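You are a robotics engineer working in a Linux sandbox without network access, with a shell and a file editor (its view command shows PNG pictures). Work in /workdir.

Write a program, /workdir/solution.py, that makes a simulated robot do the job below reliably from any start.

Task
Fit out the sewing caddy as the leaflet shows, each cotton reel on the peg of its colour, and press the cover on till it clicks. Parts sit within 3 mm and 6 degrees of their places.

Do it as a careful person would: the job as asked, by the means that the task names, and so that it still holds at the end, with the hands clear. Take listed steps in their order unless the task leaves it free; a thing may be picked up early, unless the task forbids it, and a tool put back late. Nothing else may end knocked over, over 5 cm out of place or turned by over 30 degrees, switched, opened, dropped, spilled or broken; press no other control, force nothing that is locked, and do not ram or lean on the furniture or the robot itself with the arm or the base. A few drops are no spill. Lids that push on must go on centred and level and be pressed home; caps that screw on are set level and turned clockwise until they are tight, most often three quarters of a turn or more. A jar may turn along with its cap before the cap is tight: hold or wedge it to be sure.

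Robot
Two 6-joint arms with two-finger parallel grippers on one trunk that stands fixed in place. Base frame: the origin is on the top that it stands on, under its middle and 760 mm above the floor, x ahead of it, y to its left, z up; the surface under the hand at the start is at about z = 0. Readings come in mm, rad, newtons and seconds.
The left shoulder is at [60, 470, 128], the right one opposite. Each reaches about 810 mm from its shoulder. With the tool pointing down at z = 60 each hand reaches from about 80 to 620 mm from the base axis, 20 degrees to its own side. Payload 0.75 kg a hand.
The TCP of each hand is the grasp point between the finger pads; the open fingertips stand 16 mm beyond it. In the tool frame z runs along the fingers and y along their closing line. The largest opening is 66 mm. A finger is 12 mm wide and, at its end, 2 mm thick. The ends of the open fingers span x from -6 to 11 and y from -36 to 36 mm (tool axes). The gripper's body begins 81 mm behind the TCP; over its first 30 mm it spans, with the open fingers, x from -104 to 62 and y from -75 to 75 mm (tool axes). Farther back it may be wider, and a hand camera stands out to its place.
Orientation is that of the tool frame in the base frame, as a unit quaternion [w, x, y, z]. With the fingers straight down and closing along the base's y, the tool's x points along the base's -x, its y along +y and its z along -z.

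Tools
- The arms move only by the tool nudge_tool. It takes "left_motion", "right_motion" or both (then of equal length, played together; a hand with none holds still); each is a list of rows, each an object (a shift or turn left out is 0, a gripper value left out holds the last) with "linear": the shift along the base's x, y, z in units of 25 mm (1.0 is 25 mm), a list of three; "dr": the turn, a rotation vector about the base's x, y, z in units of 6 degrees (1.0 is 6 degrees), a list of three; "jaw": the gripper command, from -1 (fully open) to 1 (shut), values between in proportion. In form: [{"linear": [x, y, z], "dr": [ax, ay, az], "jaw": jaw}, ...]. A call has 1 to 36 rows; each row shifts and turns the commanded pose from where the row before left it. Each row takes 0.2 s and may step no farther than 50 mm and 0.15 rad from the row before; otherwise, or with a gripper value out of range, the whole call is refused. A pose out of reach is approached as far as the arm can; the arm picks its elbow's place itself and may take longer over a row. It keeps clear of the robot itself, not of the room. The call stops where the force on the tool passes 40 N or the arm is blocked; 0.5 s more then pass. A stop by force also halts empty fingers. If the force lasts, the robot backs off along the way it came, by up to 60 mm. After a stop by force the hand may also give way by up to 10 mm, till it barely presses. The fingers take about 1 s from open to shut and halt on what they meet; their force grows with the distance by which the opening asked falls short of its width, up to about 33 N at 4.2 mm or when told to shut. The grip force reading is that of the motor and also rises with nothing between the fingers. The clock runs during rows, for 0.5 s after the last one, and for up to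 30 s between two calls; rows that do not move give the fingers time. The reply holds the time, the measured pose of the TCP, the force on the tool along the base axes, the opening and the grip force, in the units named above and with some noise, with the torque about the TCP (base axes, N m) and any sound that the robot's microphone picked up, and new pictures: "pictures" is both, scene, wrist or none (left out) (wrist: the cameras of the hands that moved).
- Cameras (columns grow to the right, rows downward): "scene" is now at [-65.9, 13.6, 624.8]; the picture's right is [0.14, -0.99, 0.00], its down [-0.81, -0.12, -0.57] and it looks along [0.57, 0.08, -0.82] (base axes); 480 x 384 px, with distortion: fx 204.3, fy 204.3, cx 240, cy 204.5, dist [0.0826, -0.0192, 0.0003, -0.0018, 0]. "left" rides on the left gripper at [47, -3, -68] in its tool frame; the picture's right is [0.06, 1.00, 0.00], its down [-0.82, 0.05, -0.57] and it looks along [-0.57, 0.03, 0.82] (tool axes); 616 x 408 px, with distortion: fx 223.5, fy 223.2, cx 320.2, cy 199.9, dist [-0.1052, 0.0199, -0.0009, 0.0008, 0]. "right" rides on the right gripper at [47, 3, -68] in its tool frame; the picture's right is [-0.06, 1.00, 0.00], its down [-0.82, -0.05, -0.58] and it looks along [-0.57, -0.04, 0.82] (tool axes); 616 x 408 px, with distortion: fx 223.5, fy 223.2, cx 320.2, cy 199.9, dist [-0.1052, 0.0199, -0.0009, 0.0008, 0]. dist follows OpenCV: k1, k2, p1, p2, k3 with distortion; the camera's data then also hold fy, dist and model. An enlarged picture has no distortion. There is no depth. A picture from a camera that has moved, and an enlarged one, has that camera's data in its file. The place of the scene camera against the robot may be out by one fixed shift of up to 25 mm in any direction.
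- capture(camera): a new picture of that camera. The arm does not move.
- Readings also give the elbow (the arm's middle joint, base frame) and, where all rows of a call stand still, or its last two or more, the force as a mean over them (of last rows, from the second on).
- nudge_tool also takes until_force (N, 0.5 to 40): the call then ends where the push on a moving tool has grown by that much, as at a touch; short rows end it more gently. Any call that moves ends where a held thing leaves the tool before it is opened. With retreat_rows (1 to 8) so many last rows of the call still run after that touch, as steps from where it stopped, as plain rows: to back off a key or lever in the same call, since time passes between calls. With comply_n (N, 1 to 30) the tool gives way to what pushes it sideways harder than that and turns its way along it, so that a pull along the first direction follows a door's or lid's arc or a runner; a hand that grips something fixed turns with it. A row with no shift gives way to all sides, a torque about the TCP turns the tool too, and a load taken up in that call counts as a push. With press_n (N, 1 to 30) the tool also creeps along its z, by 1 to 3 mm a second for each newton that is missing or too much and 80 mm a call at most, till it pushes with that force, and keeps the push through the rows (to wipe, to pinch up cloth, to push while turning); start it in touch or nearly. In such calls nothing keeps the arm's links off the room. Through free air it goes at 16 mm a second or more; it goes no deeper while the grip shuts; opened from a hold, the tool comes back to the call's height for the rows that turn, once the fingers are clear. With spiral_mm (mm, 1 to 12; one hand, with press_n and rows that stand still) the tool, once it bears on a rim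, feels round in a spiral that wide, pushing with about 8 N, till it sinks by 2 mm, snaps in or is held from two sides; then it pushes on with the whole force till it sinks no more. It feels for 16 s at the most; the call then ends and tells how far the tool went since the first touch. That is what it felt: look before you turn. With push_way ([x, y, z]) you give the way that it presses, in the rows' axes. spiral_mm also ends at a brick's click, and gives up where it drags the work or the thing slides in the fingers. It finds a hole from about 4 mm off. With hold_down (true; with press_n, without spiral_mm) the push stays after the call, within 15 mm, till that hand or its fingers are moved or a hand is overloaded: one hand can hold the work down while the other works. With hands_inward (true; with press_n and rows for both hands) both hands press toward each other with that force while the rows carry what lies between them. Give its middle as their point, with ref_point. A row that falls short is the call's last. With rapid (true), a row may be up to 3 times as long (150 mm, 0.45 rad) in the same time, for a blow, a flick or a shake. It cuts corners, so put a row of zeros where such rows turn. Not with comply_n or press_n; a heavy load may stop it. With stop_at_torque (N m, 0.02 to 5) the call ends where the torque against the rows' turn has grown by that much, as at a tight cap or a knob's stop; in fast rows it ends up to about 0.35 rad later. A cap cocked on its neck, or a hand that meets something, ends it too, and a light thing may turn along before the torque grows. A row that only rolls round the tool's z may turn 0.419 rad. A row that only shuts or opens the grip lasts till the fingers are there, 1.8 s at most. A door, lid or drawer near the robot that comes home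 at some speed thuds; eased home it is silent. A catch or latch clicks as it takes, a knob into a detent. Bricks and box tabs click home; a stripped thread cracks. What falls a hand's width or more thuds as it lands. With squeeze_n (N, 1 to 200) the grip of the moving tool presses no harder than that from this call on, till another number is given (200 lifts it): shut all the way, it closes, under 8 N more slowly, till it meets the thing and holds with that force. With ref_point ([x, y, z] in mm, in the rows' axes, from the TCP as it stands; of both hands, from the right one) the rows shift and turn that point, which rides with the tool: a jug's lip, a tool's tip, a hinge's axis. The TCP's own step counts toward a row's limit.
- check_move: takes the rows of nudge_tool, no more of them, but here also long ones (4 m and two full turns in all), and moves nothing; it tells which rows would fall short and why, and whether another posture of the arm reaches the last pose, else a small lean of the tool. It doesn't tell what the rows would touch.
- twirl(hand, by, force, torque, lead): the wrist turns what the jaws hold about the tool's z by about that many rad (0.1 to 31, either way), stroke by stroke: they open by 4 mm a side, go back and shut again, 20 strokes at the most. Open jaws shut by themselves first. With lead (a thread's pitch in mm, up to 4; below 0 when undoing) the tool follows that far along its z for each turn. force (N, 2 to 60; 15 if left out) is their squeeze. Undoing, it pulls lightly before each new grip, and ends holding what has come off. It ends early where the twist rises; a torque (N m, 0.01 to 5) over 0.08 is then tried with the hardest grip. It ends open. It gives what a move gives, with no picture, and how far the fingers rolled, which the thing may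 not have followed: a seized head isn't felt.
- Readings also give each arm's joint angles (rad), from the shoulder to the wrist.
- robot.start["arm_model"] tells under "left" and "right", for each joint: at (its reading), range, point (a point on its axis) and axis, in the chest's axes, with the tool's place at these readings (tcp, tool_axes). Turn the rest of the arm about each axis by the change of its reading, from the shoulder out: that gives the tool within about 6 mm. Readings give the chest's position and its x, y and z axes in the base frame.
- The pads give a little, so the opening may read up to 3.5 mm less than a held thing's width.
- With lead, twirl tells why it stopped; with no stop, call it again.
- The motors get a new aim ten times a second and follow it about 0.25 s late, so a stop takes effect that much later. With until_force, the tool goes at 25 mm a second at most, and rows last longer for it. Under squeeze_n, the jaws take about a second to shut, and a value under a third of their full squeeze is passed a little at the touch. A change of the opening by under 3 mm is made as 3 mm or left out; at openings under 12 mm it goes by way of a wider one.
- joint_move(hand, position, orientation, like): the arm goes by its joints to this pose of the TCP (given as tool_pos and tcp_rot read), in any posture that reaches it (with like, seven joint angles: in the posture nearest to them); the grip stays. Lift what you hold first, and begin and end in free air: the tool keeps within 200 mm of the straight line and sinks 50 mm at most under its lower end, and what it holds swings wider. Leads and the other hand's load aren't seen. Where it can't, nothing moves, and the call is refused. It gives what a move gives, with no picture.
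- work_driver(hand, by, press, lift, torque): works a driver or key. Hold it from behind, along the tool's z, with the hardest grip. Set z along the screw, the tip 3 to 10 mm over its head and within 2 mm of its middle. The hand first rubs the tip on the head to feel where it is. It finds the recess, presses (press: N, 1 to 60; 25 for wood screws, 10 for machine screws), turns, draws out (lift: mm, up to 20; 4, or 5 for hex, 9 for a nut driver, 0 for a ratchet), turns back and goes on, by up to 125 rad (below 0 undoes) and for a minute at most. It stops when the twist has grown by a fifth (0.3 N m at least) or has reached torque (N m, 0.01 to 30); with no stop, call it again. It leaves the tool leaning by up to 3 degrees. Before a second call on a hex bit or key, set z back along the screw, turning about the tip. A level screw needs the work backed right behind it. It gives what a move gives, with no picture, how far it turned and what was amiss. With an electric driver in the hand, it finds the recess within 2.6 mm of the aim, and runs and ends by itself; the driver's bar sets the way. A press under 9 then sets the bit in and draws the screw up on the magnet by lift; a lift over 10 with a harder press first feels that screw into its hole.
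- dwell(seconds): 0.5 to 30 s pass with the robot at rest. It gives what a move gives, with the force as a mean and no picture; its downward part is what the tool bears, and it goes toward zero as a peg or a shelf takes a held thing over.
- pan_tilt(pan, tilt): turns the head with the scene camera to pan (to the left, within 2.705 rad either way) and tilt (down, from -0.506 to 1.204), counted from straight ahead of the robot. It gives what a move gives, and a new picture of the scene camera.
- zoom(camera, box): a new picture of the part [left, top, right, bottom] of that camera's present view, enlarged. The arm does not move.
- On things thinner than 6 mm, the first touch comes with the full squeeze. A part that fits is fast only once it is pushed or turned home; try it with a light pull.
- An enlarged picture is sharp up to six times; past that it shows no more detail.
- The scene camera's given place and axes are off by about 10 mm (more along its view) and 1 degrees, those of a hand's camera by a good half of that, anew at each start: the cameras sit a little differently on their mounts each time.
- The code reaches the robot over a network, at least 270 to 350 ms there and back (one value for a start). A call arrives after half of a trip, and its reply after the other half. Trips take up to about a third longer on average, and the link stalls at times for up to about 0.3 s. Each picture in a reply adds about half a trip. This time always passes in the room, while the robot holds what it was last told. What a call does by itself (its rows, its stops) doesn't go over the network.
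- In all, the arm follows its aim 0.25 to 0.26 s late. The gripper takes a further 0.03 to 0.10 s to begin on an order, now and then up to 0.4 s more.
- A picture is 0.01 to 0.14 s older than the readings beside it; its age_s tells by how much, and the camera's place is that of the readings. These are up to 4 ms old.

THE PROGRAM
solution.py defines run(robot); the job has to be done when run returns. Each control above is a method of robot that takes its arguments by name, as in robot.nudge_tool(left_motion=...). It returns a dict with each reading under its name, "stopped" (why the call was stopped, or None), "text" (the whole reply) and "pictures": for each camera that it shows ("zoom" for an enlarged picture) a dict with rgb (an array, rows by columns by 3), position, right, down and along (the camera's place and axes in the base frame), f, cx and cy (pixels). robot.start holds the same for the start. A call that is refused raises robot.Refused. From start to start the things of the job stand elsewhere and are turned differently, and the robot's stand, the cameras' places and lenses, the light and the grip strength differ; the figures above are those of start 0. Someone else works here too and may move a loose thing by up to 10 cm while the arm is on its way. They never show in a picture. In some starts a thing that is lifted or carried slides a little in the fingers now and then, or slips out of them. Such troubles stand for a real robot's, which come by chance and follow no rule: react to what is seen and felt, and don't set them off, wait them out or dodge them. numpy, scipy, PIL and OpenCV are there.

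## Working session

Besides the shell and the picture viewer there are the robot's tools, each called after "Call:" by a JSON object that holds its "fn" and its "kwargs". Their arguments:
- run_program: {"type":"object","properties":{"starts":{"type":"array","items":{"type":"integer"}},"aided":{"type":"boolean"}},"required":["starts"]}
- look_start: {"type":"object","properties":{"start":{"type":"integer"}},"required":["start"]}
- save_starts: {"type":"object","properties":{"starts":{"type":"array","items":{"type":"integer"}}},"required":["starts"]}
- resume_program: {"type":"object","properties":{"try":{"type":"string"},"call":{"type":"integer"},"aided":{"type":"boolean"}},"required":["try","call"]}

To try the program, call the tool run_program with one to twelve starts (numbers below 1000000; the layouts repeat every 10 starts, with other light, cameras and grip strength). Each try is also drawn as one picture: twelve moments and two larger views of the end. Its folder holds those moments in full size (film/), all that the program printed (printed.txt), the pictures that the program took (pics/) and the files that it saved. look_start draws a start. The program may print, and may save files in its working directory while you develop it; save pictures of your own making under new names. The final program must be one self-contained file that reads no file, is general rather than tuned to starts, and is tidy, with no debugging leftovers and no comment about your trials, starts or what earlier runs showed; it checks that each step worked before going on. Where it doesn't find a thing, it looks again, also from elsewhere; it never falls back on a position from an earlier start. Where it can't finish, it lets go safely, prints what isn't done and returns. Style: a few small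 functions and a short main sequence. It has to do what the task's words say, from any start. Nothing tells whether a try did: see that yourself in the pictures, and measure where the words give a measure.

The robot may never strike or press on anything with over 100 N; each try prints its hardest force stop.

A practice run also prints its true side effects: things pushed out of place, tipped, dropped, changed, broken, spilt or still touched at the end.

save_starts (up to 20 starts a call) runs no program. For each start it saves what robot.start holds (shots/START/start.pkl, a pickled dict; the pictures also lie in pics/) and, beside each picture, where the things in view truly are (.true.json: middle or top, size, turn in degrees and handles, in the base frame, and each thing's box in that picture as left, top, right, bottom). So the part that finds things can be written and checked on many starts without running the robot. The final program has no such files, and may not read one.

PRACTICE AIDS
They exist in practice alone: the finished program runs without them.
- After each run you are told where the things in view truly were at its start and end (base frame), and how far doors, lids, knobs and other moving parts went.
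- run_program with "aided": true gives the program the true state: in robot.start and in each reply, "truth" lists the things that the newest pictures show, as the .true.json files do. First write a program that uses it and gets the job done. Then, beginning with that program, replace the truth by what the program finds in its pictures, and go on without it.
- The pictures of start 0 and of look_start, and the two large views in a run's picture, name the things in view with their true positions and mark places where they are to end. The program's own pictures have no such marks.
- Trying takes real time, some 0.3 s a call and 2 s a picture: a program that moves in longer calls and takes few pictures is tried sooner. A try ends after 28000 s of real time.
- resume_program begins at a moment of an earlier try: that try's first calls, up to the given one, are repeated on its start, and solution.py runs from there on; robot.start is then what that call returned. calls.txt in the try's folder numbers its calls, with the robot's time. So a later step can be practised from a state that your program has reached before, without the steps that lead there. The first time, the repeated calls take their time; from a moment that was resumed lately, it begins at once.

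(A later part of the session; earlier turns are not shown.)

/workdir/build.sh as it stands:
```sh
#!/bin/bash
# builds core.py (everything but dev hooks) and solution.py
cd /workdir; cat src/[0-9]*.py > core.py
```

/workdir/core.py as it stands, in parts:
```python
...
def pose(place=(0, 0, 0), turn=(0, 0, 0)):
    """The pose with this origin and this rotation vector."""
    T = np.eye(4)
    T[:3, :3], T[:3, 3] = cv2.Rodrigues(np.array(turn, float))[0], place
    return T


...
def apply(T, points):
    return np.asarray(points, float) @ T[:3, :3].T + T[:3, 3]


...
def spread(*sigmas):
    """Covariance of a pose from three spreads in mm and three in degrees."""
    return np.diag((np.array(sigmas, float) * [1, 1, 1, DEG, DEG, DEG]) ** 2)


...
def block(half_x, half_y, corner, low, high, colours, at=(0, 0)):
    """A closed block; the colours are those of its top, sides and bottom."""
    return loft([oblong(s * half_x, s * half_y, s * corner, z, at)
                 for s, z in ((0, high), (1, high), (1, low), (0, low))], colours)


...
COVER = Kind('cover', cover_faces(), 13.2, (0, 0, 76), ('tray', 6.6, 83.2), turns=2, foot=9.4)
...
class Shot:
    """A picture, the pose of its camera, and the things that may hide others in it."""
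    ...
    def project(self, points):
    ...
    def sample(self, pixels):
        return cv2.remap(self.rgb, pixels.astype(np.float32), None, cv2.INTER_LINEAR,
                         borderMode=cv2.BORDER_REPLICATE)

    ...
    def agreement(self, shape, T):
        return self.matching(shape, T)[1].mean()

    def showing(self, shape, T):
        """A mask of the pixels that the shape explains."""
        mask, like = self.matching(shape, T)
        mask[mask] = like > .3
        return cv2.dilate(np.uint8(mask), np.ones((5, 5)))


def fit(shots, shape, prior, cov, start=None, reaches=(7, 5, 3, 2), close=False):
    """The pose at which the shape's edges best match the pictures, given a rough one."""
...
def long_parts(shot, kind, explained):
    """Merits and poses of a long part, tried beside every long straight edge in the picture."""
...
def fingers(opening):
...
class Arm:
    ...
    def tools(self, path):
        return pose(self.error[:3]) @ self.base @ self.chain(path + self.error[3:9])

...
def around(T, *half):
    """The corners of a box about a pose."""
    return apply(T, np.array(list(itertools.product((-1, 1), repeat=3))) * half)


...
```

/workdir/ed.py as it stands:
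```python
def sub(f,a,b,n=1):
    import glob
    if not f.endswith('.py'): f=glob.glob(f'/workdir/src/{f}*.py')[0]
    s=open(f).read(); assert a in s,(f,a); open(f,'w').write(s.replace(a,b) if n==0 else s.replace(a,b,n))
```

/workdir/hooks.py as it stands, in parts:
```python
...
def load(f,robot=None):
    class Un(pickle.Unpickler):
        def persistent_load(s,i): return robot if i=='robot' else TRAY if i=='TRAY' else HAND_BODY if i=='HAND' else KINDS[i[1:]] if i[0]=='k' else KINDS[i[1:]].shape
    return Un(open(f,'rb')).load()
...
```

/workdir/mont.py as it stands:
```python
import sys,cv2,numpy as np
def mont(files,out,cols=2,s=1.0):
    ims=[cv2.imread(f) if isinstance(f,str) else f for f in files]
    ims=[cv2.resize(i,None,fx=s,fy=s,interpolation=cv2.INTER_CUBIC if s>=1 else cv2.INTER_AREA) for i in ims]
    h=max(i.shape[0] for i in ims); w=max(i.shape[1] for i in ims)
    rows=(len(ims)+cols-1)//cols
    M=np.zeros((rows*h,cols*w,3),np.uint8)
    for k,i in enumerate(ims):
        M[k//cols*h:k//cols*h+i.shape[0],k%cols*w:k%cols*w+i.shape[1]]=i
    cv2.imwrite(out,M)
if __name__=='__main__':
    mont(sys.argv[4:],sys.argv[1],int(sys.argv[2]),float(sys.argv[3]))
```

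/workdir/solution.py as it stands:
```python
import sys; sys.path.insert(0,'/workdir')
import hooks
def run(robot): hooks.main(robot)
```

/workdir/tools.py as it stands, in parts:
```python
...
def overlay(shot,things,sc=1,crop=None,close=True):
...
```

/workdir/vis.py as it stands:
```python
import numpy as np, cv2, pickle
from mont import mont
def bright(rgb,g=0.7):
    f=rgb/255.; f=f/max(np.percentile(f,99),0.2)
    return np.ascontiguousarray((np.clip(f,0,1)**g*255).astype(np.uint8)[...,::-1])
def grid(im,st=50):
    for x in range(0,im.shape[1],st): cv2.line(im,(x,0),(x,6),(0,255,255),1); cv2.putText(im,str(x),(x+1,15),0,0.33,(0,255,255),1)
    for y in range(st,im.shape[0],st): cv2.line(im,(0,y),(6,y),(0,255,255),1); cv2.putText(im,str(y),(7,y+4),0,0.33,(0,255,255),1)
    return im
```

```bash
cd /workdir; cat src/70_handle.py src/90_main.py; cat hooks.py; cat sm.py lg.sh ed.py
```

```text
# ---------------------------------------------------------------- handling the parts

def travel(arm, goal, maps, load=np.zeros((0, 3)), **options):
    """Goes to a pose by as small a detour, up and toward the shoulder, as keeps clear of all."""
    def detour(T, size):
        inward = (arm.shoulder - T[:3, 3]) * [1, 1, 0]
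        return pose(size * Z + unit(inward) * np.clip(np.linalg.norm(inward) - 380, 0, size)) @ T

    def risk(path):
        return np.maximum(10 - room(body, arm.tools(path), maps[:1]), 0).sum() + .3 * len(path)

    body = np.r_[hand_points(max(arm.opening, options.get('opening', 0))), load]
    paths = [arm.route([detour(arm.tool, size), detour(goal, size), goal], 32) for size in (30, 60, 120)]
    if arm.follow(min([arm.route([goal], 32), *paths], key=risk), **options):
        raise Retry('the arm was stopped on its way')


def lift(arm, kind, held):
    """Raises the held part till it passes over everything."""
    T = arm.tool @ held
    arm.go(raised(arm.tool, max(CLEAR - T[2, 3] + kind.depth(T), 0)), pace=16)


def holds(arm, kind):
    return max(kind.width - 7, EMPTY) < arm.opening < kind.width + 3


def check_grip(arm, kind):
    if not holds(arm, kind):
        raise Retry(f'the {kind.name} is not in the fingers')


def approach(bench, kind, T, seat):
    """Brings a hand near a part and looks at it; gives the plan for the pose seen from there."""
    maps = bench.maps()
    way = plan(bench.arms, kind, T, seat, maps, bench.failed)
    for _ in range(3):
        if not np.isfinite(way.cost):
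            break
        arm = way.arm
        park(bench.arms[arm is bench.arms[0]])
        travel(arm, backed_off(way.start @ way.grasp), maps, opening=min(kind.width + 12, WIDEST))
        T = sight(bench, arm, kind, T)
        way = plan([arm], kind, T, seat, maps, bench.failed)
        if np.linalg.norm(gap(arm.tool, backed_off(way.start @ way.grasp)) * [1, 1, 1, 60, 60, 60]) < 25:
            break
    return way


def pick(bench, kind, way):
    """Lowers the hand round the part, with a last look at it, grips it and lifts it."""
    arm, goal = way.arm, way.start @ way.grasp
    arm.go(raised(goal, headroom(goal)), raised(goal, 25))
    shot = arm.look(bench.things(), around(way.start, *kind.half + 10))
    T = confirm(shot, kind, way.start, slack(kind, way.start, 1.5, 1.5, 1))
    if T is None:
        raise Retry(f'the {kind.name} has been moved')
    goal = pose(T[:3, 3] - way.start[:3, 3]) @ goal
    bench.failed.append(goal)
    if arm.go(raised(goal, 12), goal, pace=12) or not arm.settle(goal, PINCH, 1.2):
        raise Retry(f'the hand does not get round the {kind.name}')
    arm.grip(0)
    if not holds(arm, kind):
        arm.grip(min(kind.width + 12, WIDEST))
        raise Retry(f'the {kind.name} could not be gripped')
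    bench.failed.pop()
    bench.load = kind, way
    lift(arm, kind, inverse(way.grasp))
    check_grip(arm, kind)


def look_at_seat(bench, arm, kind, held):
    """Calibrates the arm on the caddy and measures the held part in the same view."""
    check_grip(arm, kind)
    things = bench.things()
    wide = arm.look([*things[1:], (kind.shape, arm.tool @ held)])
    arm.calibrate(wide, TRAY)
    box = around(arm.tool @ held, *kind.half + 8)
    shots = [wide, arm.look(things, box)]
    wide.camera = shots[1].camera
    if kind in REELS.values():
        bench.follow_rack(wide)
    wide.blockers = shots[1].blockers
    if not kind.round:
        shots.append(enlarge(bench.robot, bench.head, box))
        shots[2].blockers = [*wide.blockers, (HAND_BODY, arm.tool), (kind.shape, arm.tool @ held)]
        if kind is not COVER:
            bench.follow_tray(shots[2])
        shots[2].blockers.pop()
    return in_hand(arm, kind, held, shots)


def misfit(kind, T, seat):
    """By how much a part is off its seat: mm across, mm in height, and degrees."""
    step = gap(seat, T)
    turn = np.arccos(min(T[:3, 2] @ seat[:3, 2], 1)) if kind.round else np.linalg.norm(step[3:])
    return np.array([np.linalg.norm(step[:2]), step[2], turn / DEG])


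def carry(bench, kind, way):
    """Takes the held part to above its place."""
    above = raised(way.seat, CLEAR - way.seat[2, 3] + kind.depth(way.seat))
    travel(way.arm, above @ way.grasp, bench.maps(), apply(inverse(way.grasp), kind.shape.quads[::3, 0]))


def insert(bench, step, way):
    """Steers the held part into its seat; tells whether it went in."""
    arm, kind, held = way.arm, step.kind, inverse(way.grasp)
    foot, spin = -kind.half[2] * Z, inverse(bench.seat(step)) @ way.seat

    def tool_at(height):
        return raised(bench.seat(step) @ spin, height) @ inverse(held)

    def height():
        return (arm.tool @ held)[2, 3] - way.seat[2, 3]

    held = look_at_seat(bench, arm, kind, held)
    for _ in range(6 if kind.round else 15):
        arm.go(tool_at(step.depth + 6), pace=16)
        held = look_at_seat(bench, arm, kind, held)
        arm.settle(tool_at(step.depth + 3), apply(held, foot), .6, 0 if kind.round else kind.half[1])
        arm.ease(tool_at(max(step.depth - 9, -2)), apply(held, foot), free=False)
        if height() < step.depth - 2.5:
            arm.go(tool_at(-4), pace=8, free=False)
            held = look_at_seat(bench, arm, kind, held)
            if (misfit(kind, arm.tool @ held, tool_at(0) @ held) < (4, 3 + (kind is COVER), 7)).all():
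                return True
        arm.go(raised(arm.tool, step.depth + 6 - height()), pace=8, free=False)
    return False


def rehearse(bench, start, seat):
    """Calibrates the arm in the posture in which it will set the cover on, as that hides the caddy."""
    maps = bench.maps()
    way = plan(bench.arms, COVER, start, seat, maps)
    park(bench.arms[way.arm is bench.arms[0]])
    for height in (60, 15):
        travel(way.arm, raised(way.seat @ way.grasp, height), maps, opening=WIDEST)
        way.arm.calibrate(way.arm.look(bench.things()[1:]), TRAY)


def press_home(arm):
    """Presses ever harder till the latches are heard."""
    for force in (26, 32, 38, 38):
        arm.press(force)
        if 'snap' in arm.heard or 'click' in arm.heard:
            return
    raise Unfinished('the cover did not click')


def let_go(bench, arm, kind, seat):
    """Opens the fingers, takes them away, and gives the pose in which the part stays."""
    arm.grip(kind.width + 5)
    bench.load = None
    arm.go(raised(arm.tool, headroom(arm.tool)), pace=16)
    shot = arm.look(bench.things(), around(seat, *kind.half + 15))
    T = confirm(shot, kind, seat, slack(kind, seat, 1.5, 2, 2))
    if T is None:
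        raise Retry(f'the {kind.name} did not stay where it was put')
    return T


def lay_down(bench, kind, way):
    """Sets the held part down where the plan says, and lists it as loose again."""
    carry(bench, kind, way)
    way.arm.go(raised(way.seat @ way.grasp, -2), pace=12, free=False)
    bench.loose.insert(0, (kind, let_go(bench, way.arm, kind, way.seat)))


def stopover(bench, kind, T, seat):
    """A pose on the free part of the board from which the part can be taken to its seat."""
    maps = bench.maps()
    free = np.uint8(abs(maps[-1] - BOARD_TOP) < 1) * (GRID[..., 0] < 150) * (GRID[..., 1] > 0)
    spot = GRID[np.unravel_index(cv2.distanceTransform(free, cv2.DIST_L2, 3).argmax(), free.shape)]
    shift = np.r_[spot, BOARD_TOP + kind.depth(T)] - T[:3, 3]
    stops = [moved(T, np.r_[shift, 0, 0, turn * DEG]) for turn in range(0, 360, 45)]
    return min(stops, key=lambda stop: plan(bench.arms, kind, T, stop, maps).cost
               + plan(bench.arms, kind, stop, seat, maps).cost)


def stand_clear(bench):
    """Sets down whatever is still held, where it was taken from, and raises the hands."""
    if bench.load:
        (kind, way), bench.load = bench.load, None
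        if way.arm.opening > EMPTY and way.arm.reply[f'{way.arm.side}_grasp_force'] > 5:
            if kind is not COVER:
                lift(way.arm, kind, inverse(way.grasp))
                carry(bench, kind, way._replace(seat=way.start))
                way.arm.go(way.start @ way.grasp, pace=8, free=False)
            way.arm.grip(kind.width + 10)
    for arm in bench.arms:
        if arm.tool[2, 3] < 200:
            arm.go(raised(arm.tool, headroom(arm.tool)), pace=16, free=False)
            arm.anchor()
        park(arm)


# ---------------------------------------------------------------- the job

def fit_part(bench, step):
    """Brings a part a stage nearer to its seat, as a rule right into it."""
    kind, seat = step.kind, bench.seat(step)
    start = bench.claim(kind)
    if kind is COVER:
        rehearse(bench, start, seat)
    way = approach(bench, kind, start, seat)
    if not np.isfinite(way.cost):
        way = approach(bench, kind, way.start, stopover(bench, kind, way.start, seat))
        if not np.isfinite(way.cost):
            raise Retry(f'the {kind.name} cannot be gripped')
        pick(bench, kind, way)
        return lay_down(bench, kind, way)
    pick(bench, kind, way)
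    carry(bench, kind, way)
    if not insert(bench, step, way):
        raise Retry(f'the {kind.name} does not go in')
    if kind is COVER:
        press_home(way.arm)
    T = let_go(bench, way.arm, kind, way.seat)
    seated = (misfit(kind, T, way.seat) < (4, 4, 6)).all()
    (bench.done if seated else bench.loose).append((kind, T))


def complete(bench, step):
    """Tries a step of the leaflet until it is done, with a new look at the bench after each trouble."""
    bench.failed, bench.vacant, trouble = [], [], 'it does not sit right'
    for _ in range(7):
        try:
            fit_part(bench, step)
        except Retry as retry:
            trouble = retry
            stand_clear(bench)
            bench.survey()
        if step is not (bench.todo or [None])[0]:
            return
    raise Unfinished(trouble)


def run(robot):
    bench = Bench(robot)
    try:
        bench.head = get_ready(robot, bench.arms)
        bench.survey()
        for step in LEAFLET:
            complete(bench, step)
    except (Unfinished, robot.Refused) as trouble:
        print(f'Stopped: {trouble}. Not fitted:', ', '.join(step.kind.name for step in bench.todo))
    stand_clear(bench)
"""dev hooks: logging, state dumps for resuming, overlays"""
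import core, sys, pickle, numpy as np, os, time, traceback, warnings, json, functools
from core import *
from tools import overlay
warnings.simplefilter('ignore')
np.set_printoptions(precision=1,suppress=True,linewidth=190)
U=np.array([1,1,1,DEG,DEG,DEG]); MOVES=[]; RAW={}; S=dict(n=0,clock=0,step=0)
KINDS={s.kind.name:s.kind for s in LEAFLET}
class Proxy:
    def __init__(s,r): s.r=r; s.start=r.start; s.Refused=r.Refused
    def __getattr__(s,name):
        f=getattr(s.r,name)
        def g(**k):
            out=f(**k); S['n']+=1; S['clock']=out.get('clock',S['clock']); S['last']=out
            for p in out.get('pictures',{}).values(): p['n']=S['n']
            if out.get('stopped'): log('STOPPED',name,out['stopped'])
            if out.get('heard'): log('SOUND',repr(out['heard']))
            return out
        return g
def log(*a):
    if os.path.abspath('.')!='/workdir': print('[%d]'%S['n'],*a,file=open('log.txt','a'))
def ids(o):
    if isinstance(o,Proxy): return 'robot'
    if isinstance(o,Kind): return 'k'+o.name
    if o is TRAY: return 'TRAY'
    if o is HAND_BODY: return 'HAND'
    if isinstance(o,Shape):
        for k in KINDS.values():
            if o is k.shape: return 's'+k.name
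class P(pickle.Pickler):
    def persistent_id(s,o): return ids(o)
def dump(o,f):
    with open(f,'wb') as h: P(h).dump(o)
def load(f,robot=None):
    class Un(pickle.Unpickler):
        def persistent_load(s,i): return robot if i=='robot' else TRAY if i=='TRAY' else HAND_BODY if i=='HAND' else KINDS[i[1:]] if i[0]=='k' else KINDS[i[1:]].shape
    return Un(open(f,'rb')).load()
def wrap(owner,name):
    def deco(g):
        f=getattr(owner,name); RAW.setdefault(name,f); setattr(owner,name,functools.wraps(f)(lambda *a,**k:g(f,*a,**k))); return g
    return deco
def hl(T): return '%.0f/%.0f'%(np.degrees(np.arctan2(-T[0,1],T[1,1])),np.degrees(np.arcsin(-T[2,0])))
def describe(p): return '%s%.1f %s>%s'%(p.arm.side[0],p.cost,hl(p.start@p.grasp),hl(p.seat@p.grasp))
def name_of(shape): return (ids(shape) or 'fing').replace(' ','_')
@wrap(Shot,'__init__')
def _(f,s,picture,*a,**k): f(s,picture,*a,**k); s.n=picture.get('n')
def pack(sh):
    d={k:v for k,v in sh.__dict__.items() if k!='rgb'}; d['blockers']=[(b if ids(b) else 2*float(abs(b.quads[0,0,1])),T) for b,T in sh.blockers]; return d
VERB=os.path.exists('/workdir/verbose')
@wrap(Arm,'follow')
def _(f,s,path,*a,**k):
    q0=s.q; bias=s.bias.copy(); r=f(s,path,*a,**k); miss=gap(s.tools(path[-1:])[0]@pose(PINCH),s.tool@pose(PINCH))/U
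    MOVES.append(dict(n=S['n'],side=s.side,q0=q0,path=path,q=s.q,cmd=s.unchain(s.command)[0],stop=r,force=s.reply[s.side+'_force'],opening=s.opening,bias=bias,free=k.get('free',True)))
    if VERB: log('   move',len(path)-1,'by',gap(s.tools(path[:1])[0]@pose(PINCH),s.tools(path[-1:])[0]@pose(PINCH))[:3],'miss',miss,'F',np.array(s.reply[s.side+'_force']))
    return r
@wrap(Arm,'grip')
def _(f,s,o,**k):
    a=s.tool; f(s,o,**k); log('  grip %.1f -> %.1f F%.0f'%(o,s.opening,s.reply[s.side+'_grasp_force']),'moved',(gap(a,s.tool)/U)[:3])
@wrap(Arm,'calibrate')
def _(f,s,shot,shape,**k):
    a=s.tool; r=f(s,shot,shape,**k)
    if VERB or not r: log('  calib',r,gap(a,s.tool)/U)
    return r
@wrap(core,'plan')
def _(f,*a,**k):
    p=f(*a,**k)
    if sys._getframe(2).f_code.co_name!='<lambda>': log('  plan',describe(p),'at',p.start[:3,3],'tilt %.0f'%np.degrees(np.arccos(np.clip(p.start[2,2],-1,1))))
    return p
@wrap(core,'refine')
def _(f,shots,kind,T,cov,*a,**k):
    r=f(shots,kind,T,cov,*a,**k); tag='%04d_%s'%(S['n'],kind.name.replace(' ','_'))
    log('  refine',kind.name,gap(T,r.pose)/U,'share %.2f n %d'%(r.share,r.count),'at',r.pose[:3,3],'axis',r.pose[:2,2]/DEG,'agree %.2f'%shots[-1].agreement(kind.shape,r.pose),sys._getframe(2).f_code.co_name+'<'+sys._getframe(3).f_code.co_name)
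    os.makedirs('o',exist_ok=True); dump(([pack(s) for s in shots],kind,T,cov,r.pose),f'o/{tag}.pkl')
    return r
def state(bench):
    k=len(LEAFLET)-len(bench.todo); dump((bench,S['n']),'state_%02d_%d.pkl'%(k,S['n'])); dump(MOVES,'moves.pkl')
@wrap(core,'fit_part')
def _(f,bench,step,*a):
    state(bench); log('== step',len(bench.done),step.kind.name,'t=%.0f'%S['clock']); return f(bench,step,*a)
def resume(robot,path):
    robot=Proxy(robot); bench,S['n']=load(path,robot); return bench

@wrap(Arm,'settle')
def _(f,s,goal,point,*a):
    n=S['n']; r=f(s,goal,point,*a); log('  settled in',S['n']-n,apply(s.tool,point)-apply(goal,point),'yaw %.1f'%(gap(goal,s.tool)[5]/DEG),'' if r else 'FAILED'); return r
@wrap(Arm,'ease')
def _(f,s,goal,point,**k):
    r=f(s,goal,point,**k)
    if k: log('  entered',apply(s.tool,point)-apply(goal,point),'F',np.array(s.reply[s.side+'_force']))
    return r

def _init(s,*a): Exception.__init__(s,*a); log('RETRY',*a)
Retry.__init__=_init
@wrap(core,'recognise')
def _(f,shot,wanted,known):
    r=f(shot,wanted,known); left=list(wanted)
    for k,T in r[0]: left.remove(k)
    log('  survey missing',[k.name for k in left],'found',[(k.name,*T[:3,3].round().astype(int).tolist(),int(np.degrees(np.arccos(np.clip(T[2,2],-1,1))))) for k,T in r[0]])
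    cv2.imwrite('survey_%04d.jpg'%S['n'],np.uint8(np.clip(shot.rgb[...,::-1],0,255))); dump((pack(shot),wanted,known),'survey_%04d.pkl'%S['n'])
    return r
@wrap(Arm,'press')
def _(f,s,force): f(s,force); log('  pressed',force,s.tool[:3,3])
def main(robot,path=None):
    if path is None: core.run(Proxy(robot))
    else:
        bench=resume(robot,path)
        try:
            for step in bench.todo: core.complete(bench,step)
        except Unfinished as e: print('stopped',e)
        stand_clear(bench)
    dump(MOVES,'moves.pkl'); log('END t=%.0f'%S['clock'])
"""sm.py RUN... : one line per step"""
import sys,re,glob
for pat in sys.argv[1:]:
  for run in sorted(glob.glob(f'runs/{pat}*')):
    out=[]; cur=None
    for l in open(run+'/log.txt'):
        n=int(re.match(r'\[(\d+)',l)[1]) if l[0]=='[' else 0
        if '== step' in l:
            m=re.search(r'step (\d+) (.*) t=',l); cur=[f'{m[1]}{m[2].split()[0][:4]}@{n}',0,[]]; out.append(cur)
        elif cur is None:
            if 'missing []' not in l and any(k in l for k in('missing','STOP','SOUND','False')): out.append(['pre',0,[l.split('found')[0].strip()]])
        elif 'entered' in l: cur[1]+=1
        elif any(k in l for k in('RETRY','STOPPED','SOUND','FAILED')): cur[2].append(l.strip()[:130])
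        elif 'missing' in l and 'missing []' not in l: cur[2].append(l.split('found')[0].strip())
        elif 'END' in l: cur[2].append(l.strip())
    print(run[5:],' '.join(c[0]+(f'x{c[1]}' if c[1]>1 else '')+(' {'+'; '.join(c[2])+'}' if c[2] else '') for c in out if c[1]!=1 or c[2]), open(run+'/printed.txt').read().strip()[-300:])
#!/bin/bash
# lg.sh RUN from to
f=/workdir/runs/$1/log.txt; [ -f $f ] || f=/workdir/runs/$1/printed.txt
awk -v a=$2 -v b=$3 -F'[][]' '$2>=a && $2<=b' $f | cut -c1-150 | sed 's/refine //; s/share //; s/  */ /g; s/\[ /[/g; s/ \]/]/g'
def sub(f,a,b,n=1):
    import glob
    if not f.endswith('.py'): f=glob.glob(f'/workdir/src/{f}*.py')[0]
    s=open(f).read(); assert a in s,(f,a); open(f,'w').write(s.replace(a,b) if n==0 else s.replace(a,b,n))
```

```bash
cd /workdir; export OMP_NUM_THREADS=1 OPENBLAS_NUM_THREADS=1; nproc; ./build.sh; ls runs | tail -8; ls runs/025_start30 | head -60; cat tools.py | head -60; cat t13.py
```

```text
1
019_start5
020_start5
021_start5
022_start5
023_start5
024_start5
025_start30
025_start31
calls.txt
film
film.png
log.txt
moves.pkl
o
pics
printed.txt
solution.py
state_00_63.pkl
state_01_99.pkl
state_02_122.pkl
state_03_148.pkl
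state_04_177.pkl
state_05_200.pkl
state_06_225.pkl
state_07_250.pkl
state_08_278.pkl
state_09_309.pkl
state_10_339.pkl
state_11_367.pkl
state_12_401.pkl
state_13_425.pkl
state_14_448.pkl
state_15_476.pkl
state_16_500.pkl
state_17_526.pkl
state_18_555.pkl
state_19_584.pkl
state_19_648.pkl
survey_0063.jpg
survey_0063.pkl
survey_0586.jpg
survey_0586.pkl
survey_0588.jpg
survey_0588.pkl
survey_0590.jpg
survey_0590.pkl
survey_0592.jpg
survey_0592.pkl
survey_0594.jpg
survey_0594.pkl
survey_0596.jpg
survey_0596.pkl
survey_0598.jpg
survey_0598.pkl
survey_0600.jpg
survey_0600.pkl
survey_0603.jpg
survey_0603.pkl
survey_0648.jpg
survey_0648.pkl
import pickle, time, sys, glob, json
from core import *
from vis import bright, grid
from mont import mont
np.set_printoptions(precision=2,suppress=True,linewidth=190)
def cam_of(p):
    T=np.eye(4); u,_,vt=np.linalg.svd(np.array([p['right'],p['down'],p['along']]).T); T[:3,:3]=u@vt; T[:3,3]=p['position']; return T
def overlay(shot,things,sc=1,crop=None,close=True):
    im=cv2.resize(bright(shot.rgb),None,fx=sc,fy=sc,interpolation=cv2.INTER_CUBIC)
    for shape,T in things:
        e=shot.edges(shape,T,close)
        if not len(e[0]): continue
        o,ok,_=shot.offsets(e,T,3,close)
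        for q,k in zip(shot.project(apply(T,e[0])),ok&(abs(o)<1)):
            cv2.circle(im,tuple(np.round(((q+.5)*sc-.5)*8).astype(int)),7,(0,255,0) if k else (0,0,255),-1,cv2.LINE_AA,3)
    if crop is not None:
        a=np.array(crop)*sc; im=im[int(max(a[1],0)):int(a[3]),int(max(a[0],0)):int(a[2])]
    return im
def tune(build,P,K,groups,reaches=(5,4,3,2,2),free=(0,1,2,3,4,5),prior=0.3,verbose=True):
    """groups: list of [shots, T]; refines shape parameters K and the poses"""
    for reach in reaches:
        S=build(P); Sk=[]
        for k in K:
            for e in (1e-2,-1e-2):
                s=build({**P,k:P[k]+e})
                if len(s.point)==len(S.point): break
            Sk.append((s.point-S.point)/e if len(s.point)==len(S.point) else 0*S.point)
        key={p.tobytes()+t.tobytes():i for i,(p,t) in enumerate(zip(S.point,S.tangent))}
        data=[]
        for shots,T in groups:
            J=[];r=[]
            for sh in shots:
                e=sh.edges(S,T,True)
                if not len(e[0]): continue
                o,ok,out=sh.offsets(e,T,reach,True); ix=np.array([key[p.tobytes()+t.tobytes()] for p,t in zip(e[0],e[1])])[ok]
                p=apply(T,e[0][ok]); sl=np.stack([((sh.project(p+.01*a)-sh.project(p))*out[ok]).sum(1)*100 for a in (X,Y,Z)],1)
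                J.append(np.c_[np.array([((d[ix]@T[:3,:3].T)*sl).sum(1) for d in Sk]).T.reshape(len(ix),len(K)),sl,np.cross(p-T[:3,3],sl)]); r.append(o[ok])
            data.append((np.vstack(J),np.concatenate(r)))
        nk=len(K); dk=np.zeros(nk); dp=np.zeros((len(groups),6)); reg=np.diag([(1e-2 if i<3 else 1) if i in free else 1e12 for i in range(6)])
        for sc in np.array([1,.5,.35,.35])*reach:
            H=np.eye(nk)*prior; b=np.zeros(nk); keep=[]; al=[]
            for (J,r),d in zip(data,dp):
                e=r-J@np.r_[dk,d]; w=1/(1+(e/sc)**2)**2; A=J.T@(J*w[:,None]); c=J.T@(w*r); Ci=np.linalg.inv(A[nk:,nk:]+reg)
                H+=A[:nk,:nk]-A[:nk,nk:]@Ci@A[nk:,:nk]; b+=c[:nk]-A[:nk,nk:]@Ci@c[nk:]; keep.append((Ci,A[nk:,:nk],c[nk:])); al+=list(abs(e))
            dk=np.linalg.solve(H,b); dp=np.array([Ci@(c-B@dk) for Ci,B,c in keep])
        for k,d in zip(K,dk): P[k]+=d
        for g,d in zip(groups,dp): g[1]=moved(g[1],d)
        if verbose: print(reach,len(al),'%.3f'%np.median(al),end='; ',flush=True)
    print('\n',{k:round(float(P[k]),2) for k in K})
from t15 import *
ims=[]
W=[RACK,COVER,LONG,SHORT,SHORT]+KINDS+[BOBBIN]*2
for k in map(int,sys.argv[1:]):
    sh=L[k]; sh.gains=np.ones(3); sh.rgb*=np.float32(white_balance(sh)); t0=time.time(); tr=truth(k); s=''
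    F=recognise(sh,W,[(TRAY,np.eye(4))]); F.sort(key=lambda f:W.index(f[0]))
    for kind,T,m in F:
        tilt=np.degrees(np.arccos(T[2,2])); c=[(np.linalg.norm(p-T[:3,3]),t) for nm,p,t in tr if nm==kind.name]
        s+=' |'+kind.name[:3]+kind.name[-2:]+' %.2f'%m+(' e%.0f t%.0f/%d'%(min(c)[0],tilt,min(c)[1]) if c and (kind is not BOBBIN or min(c)[0]<15) else ' (%.0f,%.0f) t%.0f'%(*T[:2,3],tilt))
        if kind.round: ims.append(overlay(sh.patch(T[:3,3],33,1.9),[(kind.shape,T)]))
    while len(ims)%15: ims.append(ims[-1]*0)
    print(k,'%.0fs'%(time.time()-t0),len(F),s)
mont(ims,'v/d%s.png'%sys.argv[1],15,1)
```

```bash
cd /workdir; export OMP_NUM_THREADS=1 OPENBLAS_NUM_THREADS=1; cat > sv.py <<'EOF'
"""helpers to load saved surveys"""
from hooks import *
import hooks
from tools import overlay
from mont import mont
from vis import bright
def unpack(d,rgb):
    s=Shot.__new__(Shot); s.__dict__.update(d); s.rgb=np.float32(rgb)
    s.blockers=[(fingers(b) if isinstance(b,float) else b,T) for b,T in d['blockers']]; return s
def survey(path):
    d,wanted,known=load(path+'.pkl'); return unpack(d,cv2.imread(path+'.jpg')[...,::-1]),wanted,known
EOF
cat > t37.py <<'EOF'
from sv import *
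for p in ('runs/025_start30/survey_0063','runs/025_start30/survey_0648','runs/025_start31/'+[f for f in sorted(os.listdir('runs/025_start31')) if f.startswith('survey')][0][:-4]):
    sh,w,known=survey(p); ex=np.zeros(sh.rgb.shape[:2],np.uint8)
    for s,T in known: ex|=sh.showing(s,T)
    print(p)
    for m,T in sorted(long_parts(sh,COVER,ex),key=first,reverse=True)[:4]:
        f=fit([sh],COVER.shape,T,spread(.01,.01,.01,.01,.01,.01),reaches=(3,2))
        print('  %.2f'%m,T[:3,3],'%.0f'%np.degrees(np.arctan2(T[1,0],T[0,0])),'share %.2f n%d agree %.2f'%(f.share,f.count,sh.agreement(COVER.shape,T)))
EOF
python3 t37.py; grep -n "survey" runs/025_start30/log.txt | cut -c1-200 | tail -3; ls runs/025_start31 | grep survey
```

```text
runs/025_start30/survey_0063
  0.36 [  68.8 -257.    50.4] -90 share 0.50 n112 agree 0.72
  0.07 [  42.7 -110.    50.9] 91 share 0.14 n30 agree 0.49
  0.06 [ 42.9 110.1  50.9] -91 share 0.13 n27 agree 0.48
  0.03 [50.6  6.3 51. ] -179 share 0.09 n20 agree 0.36
runs/025_start30/survey_0648
  0.34 [  68.4 -256.8   50.6] -90 share 0.46 n102 agree 0.72
  0.05 [149.2  54.1  51.1] 90 share 0.19 n31 agree 0.26
  0.05 [149.2 -52.3  51.1] -90 share 0.16 n27 agree 0.27
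  0.03 [ 146.9 -156.6   50.9] 180 share 0.12 n23 agree 0.23
runs/025_start31/survey_0063
  0.39 [  68.7 -257.2   50.3] -90 share 0.54 n118 agree 0.73
  0.06 [ 42.8 110.5  50.9] -91 share 0.12 n25 agree 0.51
  0.05 [   5.5 -109.9   50.9] 91 share 0.10 n22 agree 0.50
  0.04 [224.9  -8.4  51. ] 90 share 0.13 n22 agree 0.33
284:[600]   survey missing ['cover'] found []
285:[603]   survey missing [] found [('cover', 70, -255, 52, 0)]
289:[648]   survey missing [] found [('cover', 69, -257, 50, 0)]
survey_0063.jpg
survey_0063.pkl
```

```bash
cd /workdir; export OMP_NUM_THREADS=1 OPENBLAS_NUM_THREADS=1; cat > t38.py <<'EOF'
from sv import *
sh,w,known=survey('runs/025_start30/survey_0063'); ex=np.zeros(sh.rgb.shape[:2],np.uint8)
for s,T in known: ex|=sh.showing(s,T)
m,T=max(long_parts(sh,COVER,ex),key=first)
p=sh.project(around(T,100,140,45)); a=p.min(0).astype(int); b=p.max(0).astype(int)
im=overlay(sh,[(COVER.shape,T)],1,(*a,*b),close=False); print(im.shape); cv2.imwrite('v/a.png',cv2.resize(im,None,fx=1.3,fy=1.3))
EOF
python3 t38.py
```

```text
(532, 481, 3)
```

View /workdir/v/a.png

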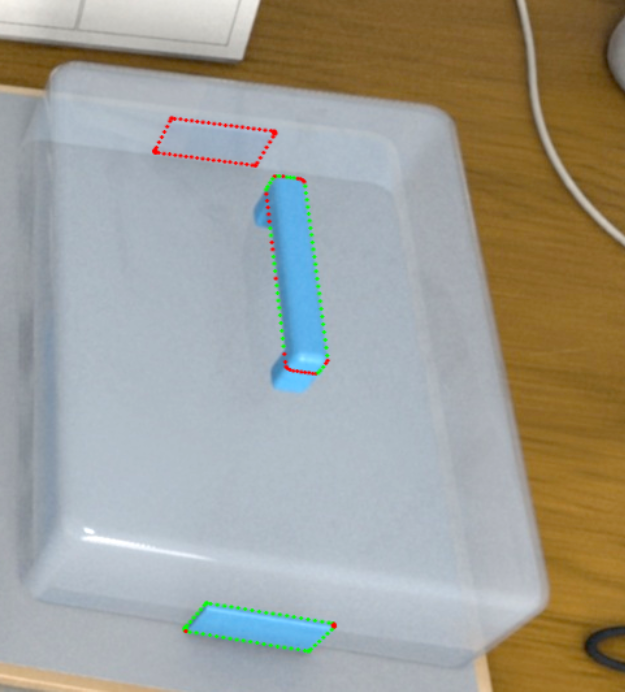

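```bash
cd /workdir; export OMP_NUM_THREADS=1 OPENBLAS_NUM_THREADS=1; cat > t39.py <<'EOF'
from sv import *
M=load('runs/025_start30/moves.pkl'); np.set_printoptions(precision=2)
bench,_=load('runs/025_start30/state_19_584.pkl')
for m in M:
    if 583<m['n']<612:
        a=bench.arms[m['side']=='right']
        print(m['n'],m['side'],len(m['path']),'goal',m['path'][-1],'q',m['q'],'cmd',m['cmd'],a.tools(m['q'][None])[0][:3,3].round(),m['stop'],m['force'])
print(bench.arms[0].limits.T)
EOF
python3 t39.py; sed -n 596,606p runs/025_start30/calls.txt | cut -c1-260
```

```text
585 left 6 goal [ 1.06  0.96  0.2   0.03  2.15 -0.01] q [ 1.06  0.95  0.22  0.04  2.13 -0.  ] cmd [ 1.06  0.94  0.2   0.04  2.14 -0.01] [ -0.  -3. 174.] None [-1.7, 2.9, -0.7]
587 left 9 goal [ 0.72  0.16  1.52  0.03  1.63 -0.01] q [ 0.72  0.16  1.51  0.04  1.63 -0.01] cmd [ 0.72  0.15  1.5   0.04  1.63 -0.01] [ 26. 206. 186.] None [2.7, -1.3, 0.7]
589 left 7 goal [ 0.48  0.82  0.42  0.03  2.06 -0.01] q [ 0.48  0.84  0.38  0.04  2.08 -0.01] cmd [ 0.48  0.81  0.41  0.03  2.06 -0.01] [200. 215. 189.] None [-0.5, 0.8, -1.2]
591 left 11 goal [ 0.12  0.49  1.02  0.03  1.8  -0.01] q [ 0.12  0.49  1.02  0.03  1.79 -0.01] cmd [ 0.12  0.47  1.02  0.03  1.78 -0.01] [204. 397. 186.] None [-2.2, 0.3, -1.6]
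593 left 7 goal [ 0.2  -0.1   1.83  0.03  1.57 -0.01] q [ 0.2  -0.11  1.84  0.03  1.57 -0.01] cmd [ 0.2  -0.11  1.83  0.04  1.56 -0.01] [ 32. 394. 188.] None [0.0, 0.4, -0.4]
595 left 12 goal [ 1.27 -0.01  1.73  0.03  1.59 -0.01] q [ 1.28 -0.01  1.73  0.04  1.59 -0.  ] cmd [ 1.27 -0.02  1.73  0.04  1.58 -0.01] [-162.  147.  187.] None [-0.2, -0.5, 0.9]
597 left 12 goal [ 0.81  1.02  0.2   0.03  2.09 -0.01] q [ 0.81  0.99  0.24  0.03  2.07 -0.01] cmd [ 0.81  1.    0.2   0.03  2.08 -0.01] [112.  63. 141.] None [0.8, -0.8, -0.9]
599 left 10 goal [ 1.31  0.97  0.2   0.03  2.14 -0.01] q [ 0.86  1.02  0.2   0.03  2.1  -0.  ] cmd [ 1.31  0.95  0.21  0.03  2.13 -0.01] [ 94.  48. 141.] None [0.7, -0.9, -1.9]
601 left 22 goal [-0.32 -0.27  1.62  0.03  1.78 -0.01] q [ 0.85  1.02  0.2   0.04  2.1  -0.  ] cmd [-0.32 -0.29  1.61  0.04  1.8  -0.01] [ 96.  50. 142.] None [0.3, -1.1, -1.6]
602 right 13 goal [-0.55  0.47  1.05 -0.08  1.81 -0.04] q [-0.56  0.46  1.06 -0.08  1.81 -0.04] cmd [-0.55  0.45  1.04 -0.08  1.81 -0.04] [ 126. -231.  187.] None [-5.3, -3.6, -2.7]
604 left 22 goal [-0.32 -0.27  1.62  0.03  1.78 -0.01] q [ 0.85  1.    0.23  0.03  2.08 -0.  ] cmd [-0.32 -0.31  1.64  0.03  1.75 -0.01] [ 97.  50. 142.] None [1.0, -1.5, -2.5]
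605 right 11 goal [-1.01  0.51  1.05 -0.21  1.37  0.5 ] q [-0.79  0.49  1.03 -0.15  1.58  0.25] cmd [-1.01  0.49  1.04 -0.22  1.37  0.5 ] [  82. -103.  178.] None [-4.6, -11.8, -2.7]
607 right 6 goal [-1.01  0.52  1.18 -0.22  1.23  0.52] q [-0.69  0.51  1.16 -0.17  1.39  0.21] cmd [-0.69  0.5   1.15 -0.2   1.36  0.21] [ 126. -128.  131.] stopped in row 10 (right hand): the arm was blocked (hand on the other arm); the commanded pose is now the measured one [6.0, 4.5, 2.7]
608 left 4 goal [ 0.85  0.97  0.19  0.03  2.15 -0.  ] q [ 0.85  0.96  0.34  0.03  2.05 -0.01] cmd [ 0.85  0.91  0.22  0.04  2.12 -0.  ] [ 93.  54. 134.] None [-1.9, 1.2, -1.5]
610 left 21 goal [-0.32 -0.27  1.62  0.03  1.78 -0.01] q [-0.31 -0.31  1.67  0.03  1.74 -0.01] cmd [-0.32 -0.31  1.64  0.04  1.75 -0.01] [  2. 532. 295.] None [-0.6, -0.6, 0.4]
611 right 4 goal [-0.69  0.5   1.05 -0.17  1.5   0.2 ] q [-0.69  0.51  1.06 -0.17  1.51  0.21] cmd [-0.69  0.49  1.05 -0.2   1.47  0.2 ] [ 125. -131.  164.] None [-1.1, -1.2, -1.2]
[[-3.05 -1.82  0.03 -3.05 -1.83 -3.05]
 [ 3.05  1.22  3.11  3.05  2.2   3.05]]
596 974.4 s zoom
597 978.5 s nudge_tool
598 978.8 s zoom
599 980.8 s nudge_tool
600 981.1 s zoom
601 982.7 s nudge_tool
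602 986.5 s nudge_tool
603 986.9 s zoom
604 988.9 s nudge_tool
605 991.0 s nudge_tool
606 991.3 s capture
```

```bash
cd /workdir; export OMP_NUM_THREADS=1 OPENBLAS_NUM_THREADS=1; cat > e.py <<'EOF'
from ed import sub
sub('20','''        faces += block(25, 1, .4, 0, 23.6, 'tray ' * 3, (0, 135.5 * side))
''','''        faces += block(25, 1, .4, 0, 23.6, 'tray ' * 3, (0, 135.5 * side))
        faces += block(6, 5, 2, 62.6, 75.2, 'none tray none', (0, 44 * side))
''')
EOF
python3 e.py; ./build.sh; python3 t37.py; python3 t38.py
```

```text
runs/025_start30/survey_0063
  0.29 [  68.7 -256.8   50.6] -90 share 0.42 n106 agree 0.74
  0.06 [  42.7 -110.    50.9] 91 share 0.13 n30 agree 0.51
  0.06 [ 42.9 110.1  51. ] -91 share 0.11 n26 agree 0.50
  0.03 [51.4  6.2 51. ] -179 share 0.08 n20 agree 0.37
runs/025_start30/survey_0648
  0.28 [  68.4 -256.7   50.7] -90 share 0.39 n98 agree 0.74
  0.02 [ -34.1 -115.1   51. ] 92 share 0.06 n15 agree 0.43
  0.02 [ 146.9 -156.6   50.9] 180 share 0.10 n23 agree 0.21
  0.02 [ 139.9 -156.4   51.1] 0 share 0.09 n20 agree 0.21
runs/025_start31/survey_0063
  0.35 [  68.7 -257.1   50.3] -90 share 0.46 n120 agree 0.75
  0.06 [ 42.8 110.5  50.9] -91 share 0.11 n26 agree 0.52
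  0.05 [   5.5 -109.9   50.9] 91 share 0.09 n22 agree 0.52
  0.04 [-46.  114.7  50.9] -90 share 0.07 n16 agree 0.65
(532, 481, 3)
```

View /workdir/v/a.png

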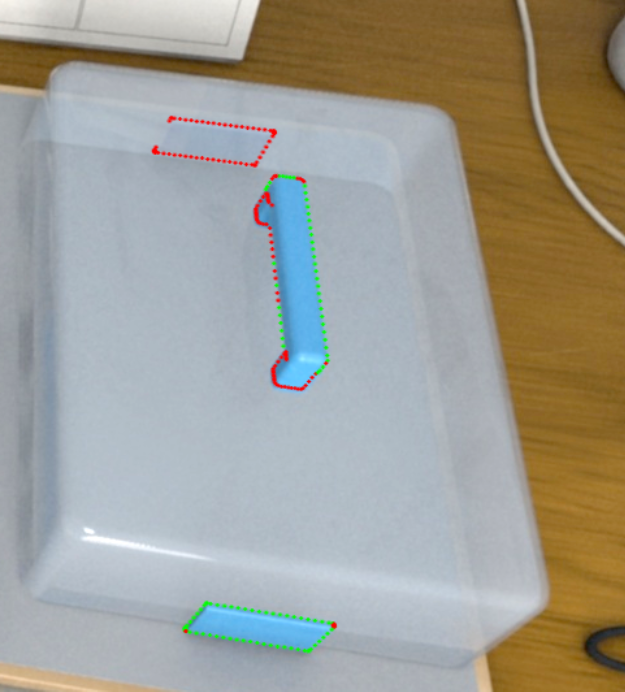

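```bash
cd /workdir; export OMP_NUM_THREADS=1 OPENBLAS_NUM_THREADS=1; cat > t40.py <<'EOF'
from sv import *
np.set_printoptions(precision=2)
for p in ('runs/025_start30/survey_0063','runs/025_start31/survey_0063'):
    sh,w,known=survey(p); T=pose((68.7,-257,50.6),-np.pi/2*Z)
    for nm,q in dict(top=(0,0,83.2),side=(6.6,0,79),side2=(-6.6,0,79),post=(6,-44,68),post2=(0,-49,68),post3=(0,49,68),latch=(0,-136.5,12),latch2=(0,136.5,12),glass=(30,0,62),glass2=(-30,0,62)).items():
        c=sh.sample(sh.project(apply(T,np.array([q])-[0,0,41.6]))[None]); print(nm,cv2.cvtColor(c,cv2.COLOR_RGB2HSV)[0,0],end=' ')
    print('tray',[cv2.cvtColor(sh.sample(sh.project(np.array([q]))[None]),cv2.COLOR_RGB2HSV)[0,0] for q in ((60,0,13),(-90,0,28),(-20,50,13))])
EOF
python3 t40.py
```

```text
top [205.77   0.72 138.73] side [205.77   0.7  131.25] side2 [207.93   0.68  94.05] post [206.45   0.71 165.72] post2 [206.61   0.74 166.44] post3 [207.89   0.69 106.08] latch [206.34   0.71 144.44] latch2 [211.22   0.26 106.09] glass [212.     0.14 104.87] glass2 [206.25   0.16 102.02] tray [array([206.96,   0.74, 138.53], dtype=float32), array([206.5 ,   0.73, 142.92], dtype=float32), array([206.97,   0.73, 122.5 ], dtype=float32)]
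top [205.89   0.72 184.33] side [205.91   0.7  180.09] side2 [208.5    0.66 120.97] post [204.15   0.73 224.84] post2 [205.42   0.74 229.56] post3 [207.33   0.69 130.  ] latch [205.05   0.7  199.88] latch2 [216.32   0.26 144.  ] glass [210.     0.15 135.85] glass2 [210.     0.15 133.88] tray [array([205.86,   0.72, 161.  ], dtype=float32), array([207.07,   0.74, 143.16], dtype=float32), array([206.54,   0.72, 144.27], dtype=float32)]
```

```bash
cd /workdir; export OMP_NUM_THREADS=1 OPENBLAS_NUM_THREADS=1; cat ov.py; ls runs/025_start3*/o/*cover*; ls runs/025_start31/pics | tail -5
```

```text
"""ov.py RUN tagprefix... : overlays of logged refine calls"""
from hooks import *
from tools import overlay, mont
import glob, sys
from PIL import Image
def picfile(run,n):
    calls=[l.split() for l in open(run+'/calls.txt')]; ns=[int(c[0]) for c in calls if c and c[0].isdigit() and c[3] in('zoom','capture','pan_tilt')]
    files=sorted((f for f in glob.glob(run+'/pics/*.png') if not os.path.basename(f).startswith('000_')),key=lambda f:int(os.path.basename(f).split('_')[0]))
    return files[ns.index(n)-len(ns)]
def unpack(run,d):
    sh=Shot({'rgb':np.array(Image.open(picfile(run,d['n'])).convert('RGB')),'f':1,'cx':0,'cy':0},d['camera'],d['gains']); sh.__dict__.update(d)
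    sh.blockers=[(fingers(b) if isinstance(b,float) else b,T) for b,T in d['blockers']]; return sh
def case(f):
    run=f.split('/o/')[0]; shots,*rest=load(f); return [unpack(run,d) for d in shots],*rest
def cases(run,pat): return sorted(glob.glob(f'runs/{run}/o/*{pat}*.pkl'))
if __name__=='__main__':
    ims=[]
    for t in sys.argv[2:]:
        for f in cases(sys.argv[1],t):
            shots,kind,T,cov,R0=case(f); r=RAW['refine'](shots,kind,T,cov); R=r.pose; print(os.path.basename(f),gap(R0,R)/U,'%.2f'%r.share,r.count); im=overlay(shots[-1],[(kind.shape,R)]); cv2.putText(im,os.path.basename(f)[:-4],(5,18),0,.55,(0,255,255),1); ims.append(im)
    mont(ims,'v/a.png',2 if len(ims)<=4 else 3,1 if len(ims)<=6 else .8)
runs/025_start30/o/0654_cover.pkl
runs/025_start30/o/0656_cover.pkl
runs/025_start30/o/0663_cover.pkl
runs/025_start30/o/0667_cover.pkl
runs/025_start30/o/0679_cover.pkl
runs/025_start30/o/0684_cover.pkl
runs/025_start31/o/0571_cover.pkl
runs/025_start31/o/0573_cover.pkl
runs/025_start31/o/0581_cover.pkl
runs/025_start31/o/0585_cover.pkl
runs/025_start31/o/0596_cover.pkl
runs/025_start31/o/0601_cover.pkl
648_zoom.png
649_zoom.json
649_zoom.png
654_zoom.json
654_zoom.png
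```

```bash
cd /workdir; export OMP_NUM_THREADS=1 OPENBLAS_NUM_THREADS=1; python3 ov.py 025_start31 cover
```

```text
0571_cover.pkl [-1.1  0.1  0.5  0.1 -0.2 -0. ] 0.65 129
0573_cover.pkl [-1.1  0.1  0.5  0.1 -0.2 -0. ] 0.62 121
0581_cover.pkl [-0.  -1.5  1.3 -1.1 -0.1 -0. ] 0.34 183
0585_cover.pkl [ 0.2 -2.2  2.2 -1.6 -0.4 -0.3] 0.34 183
0596_cover.pkl [-0.1  0.  -0.1 -0.   0.1 -0.1] 0.41 213
0601_cover.pkl [ 0.   0.2  0.1 -0.1 -0.1  0. ] 0.67 110
```

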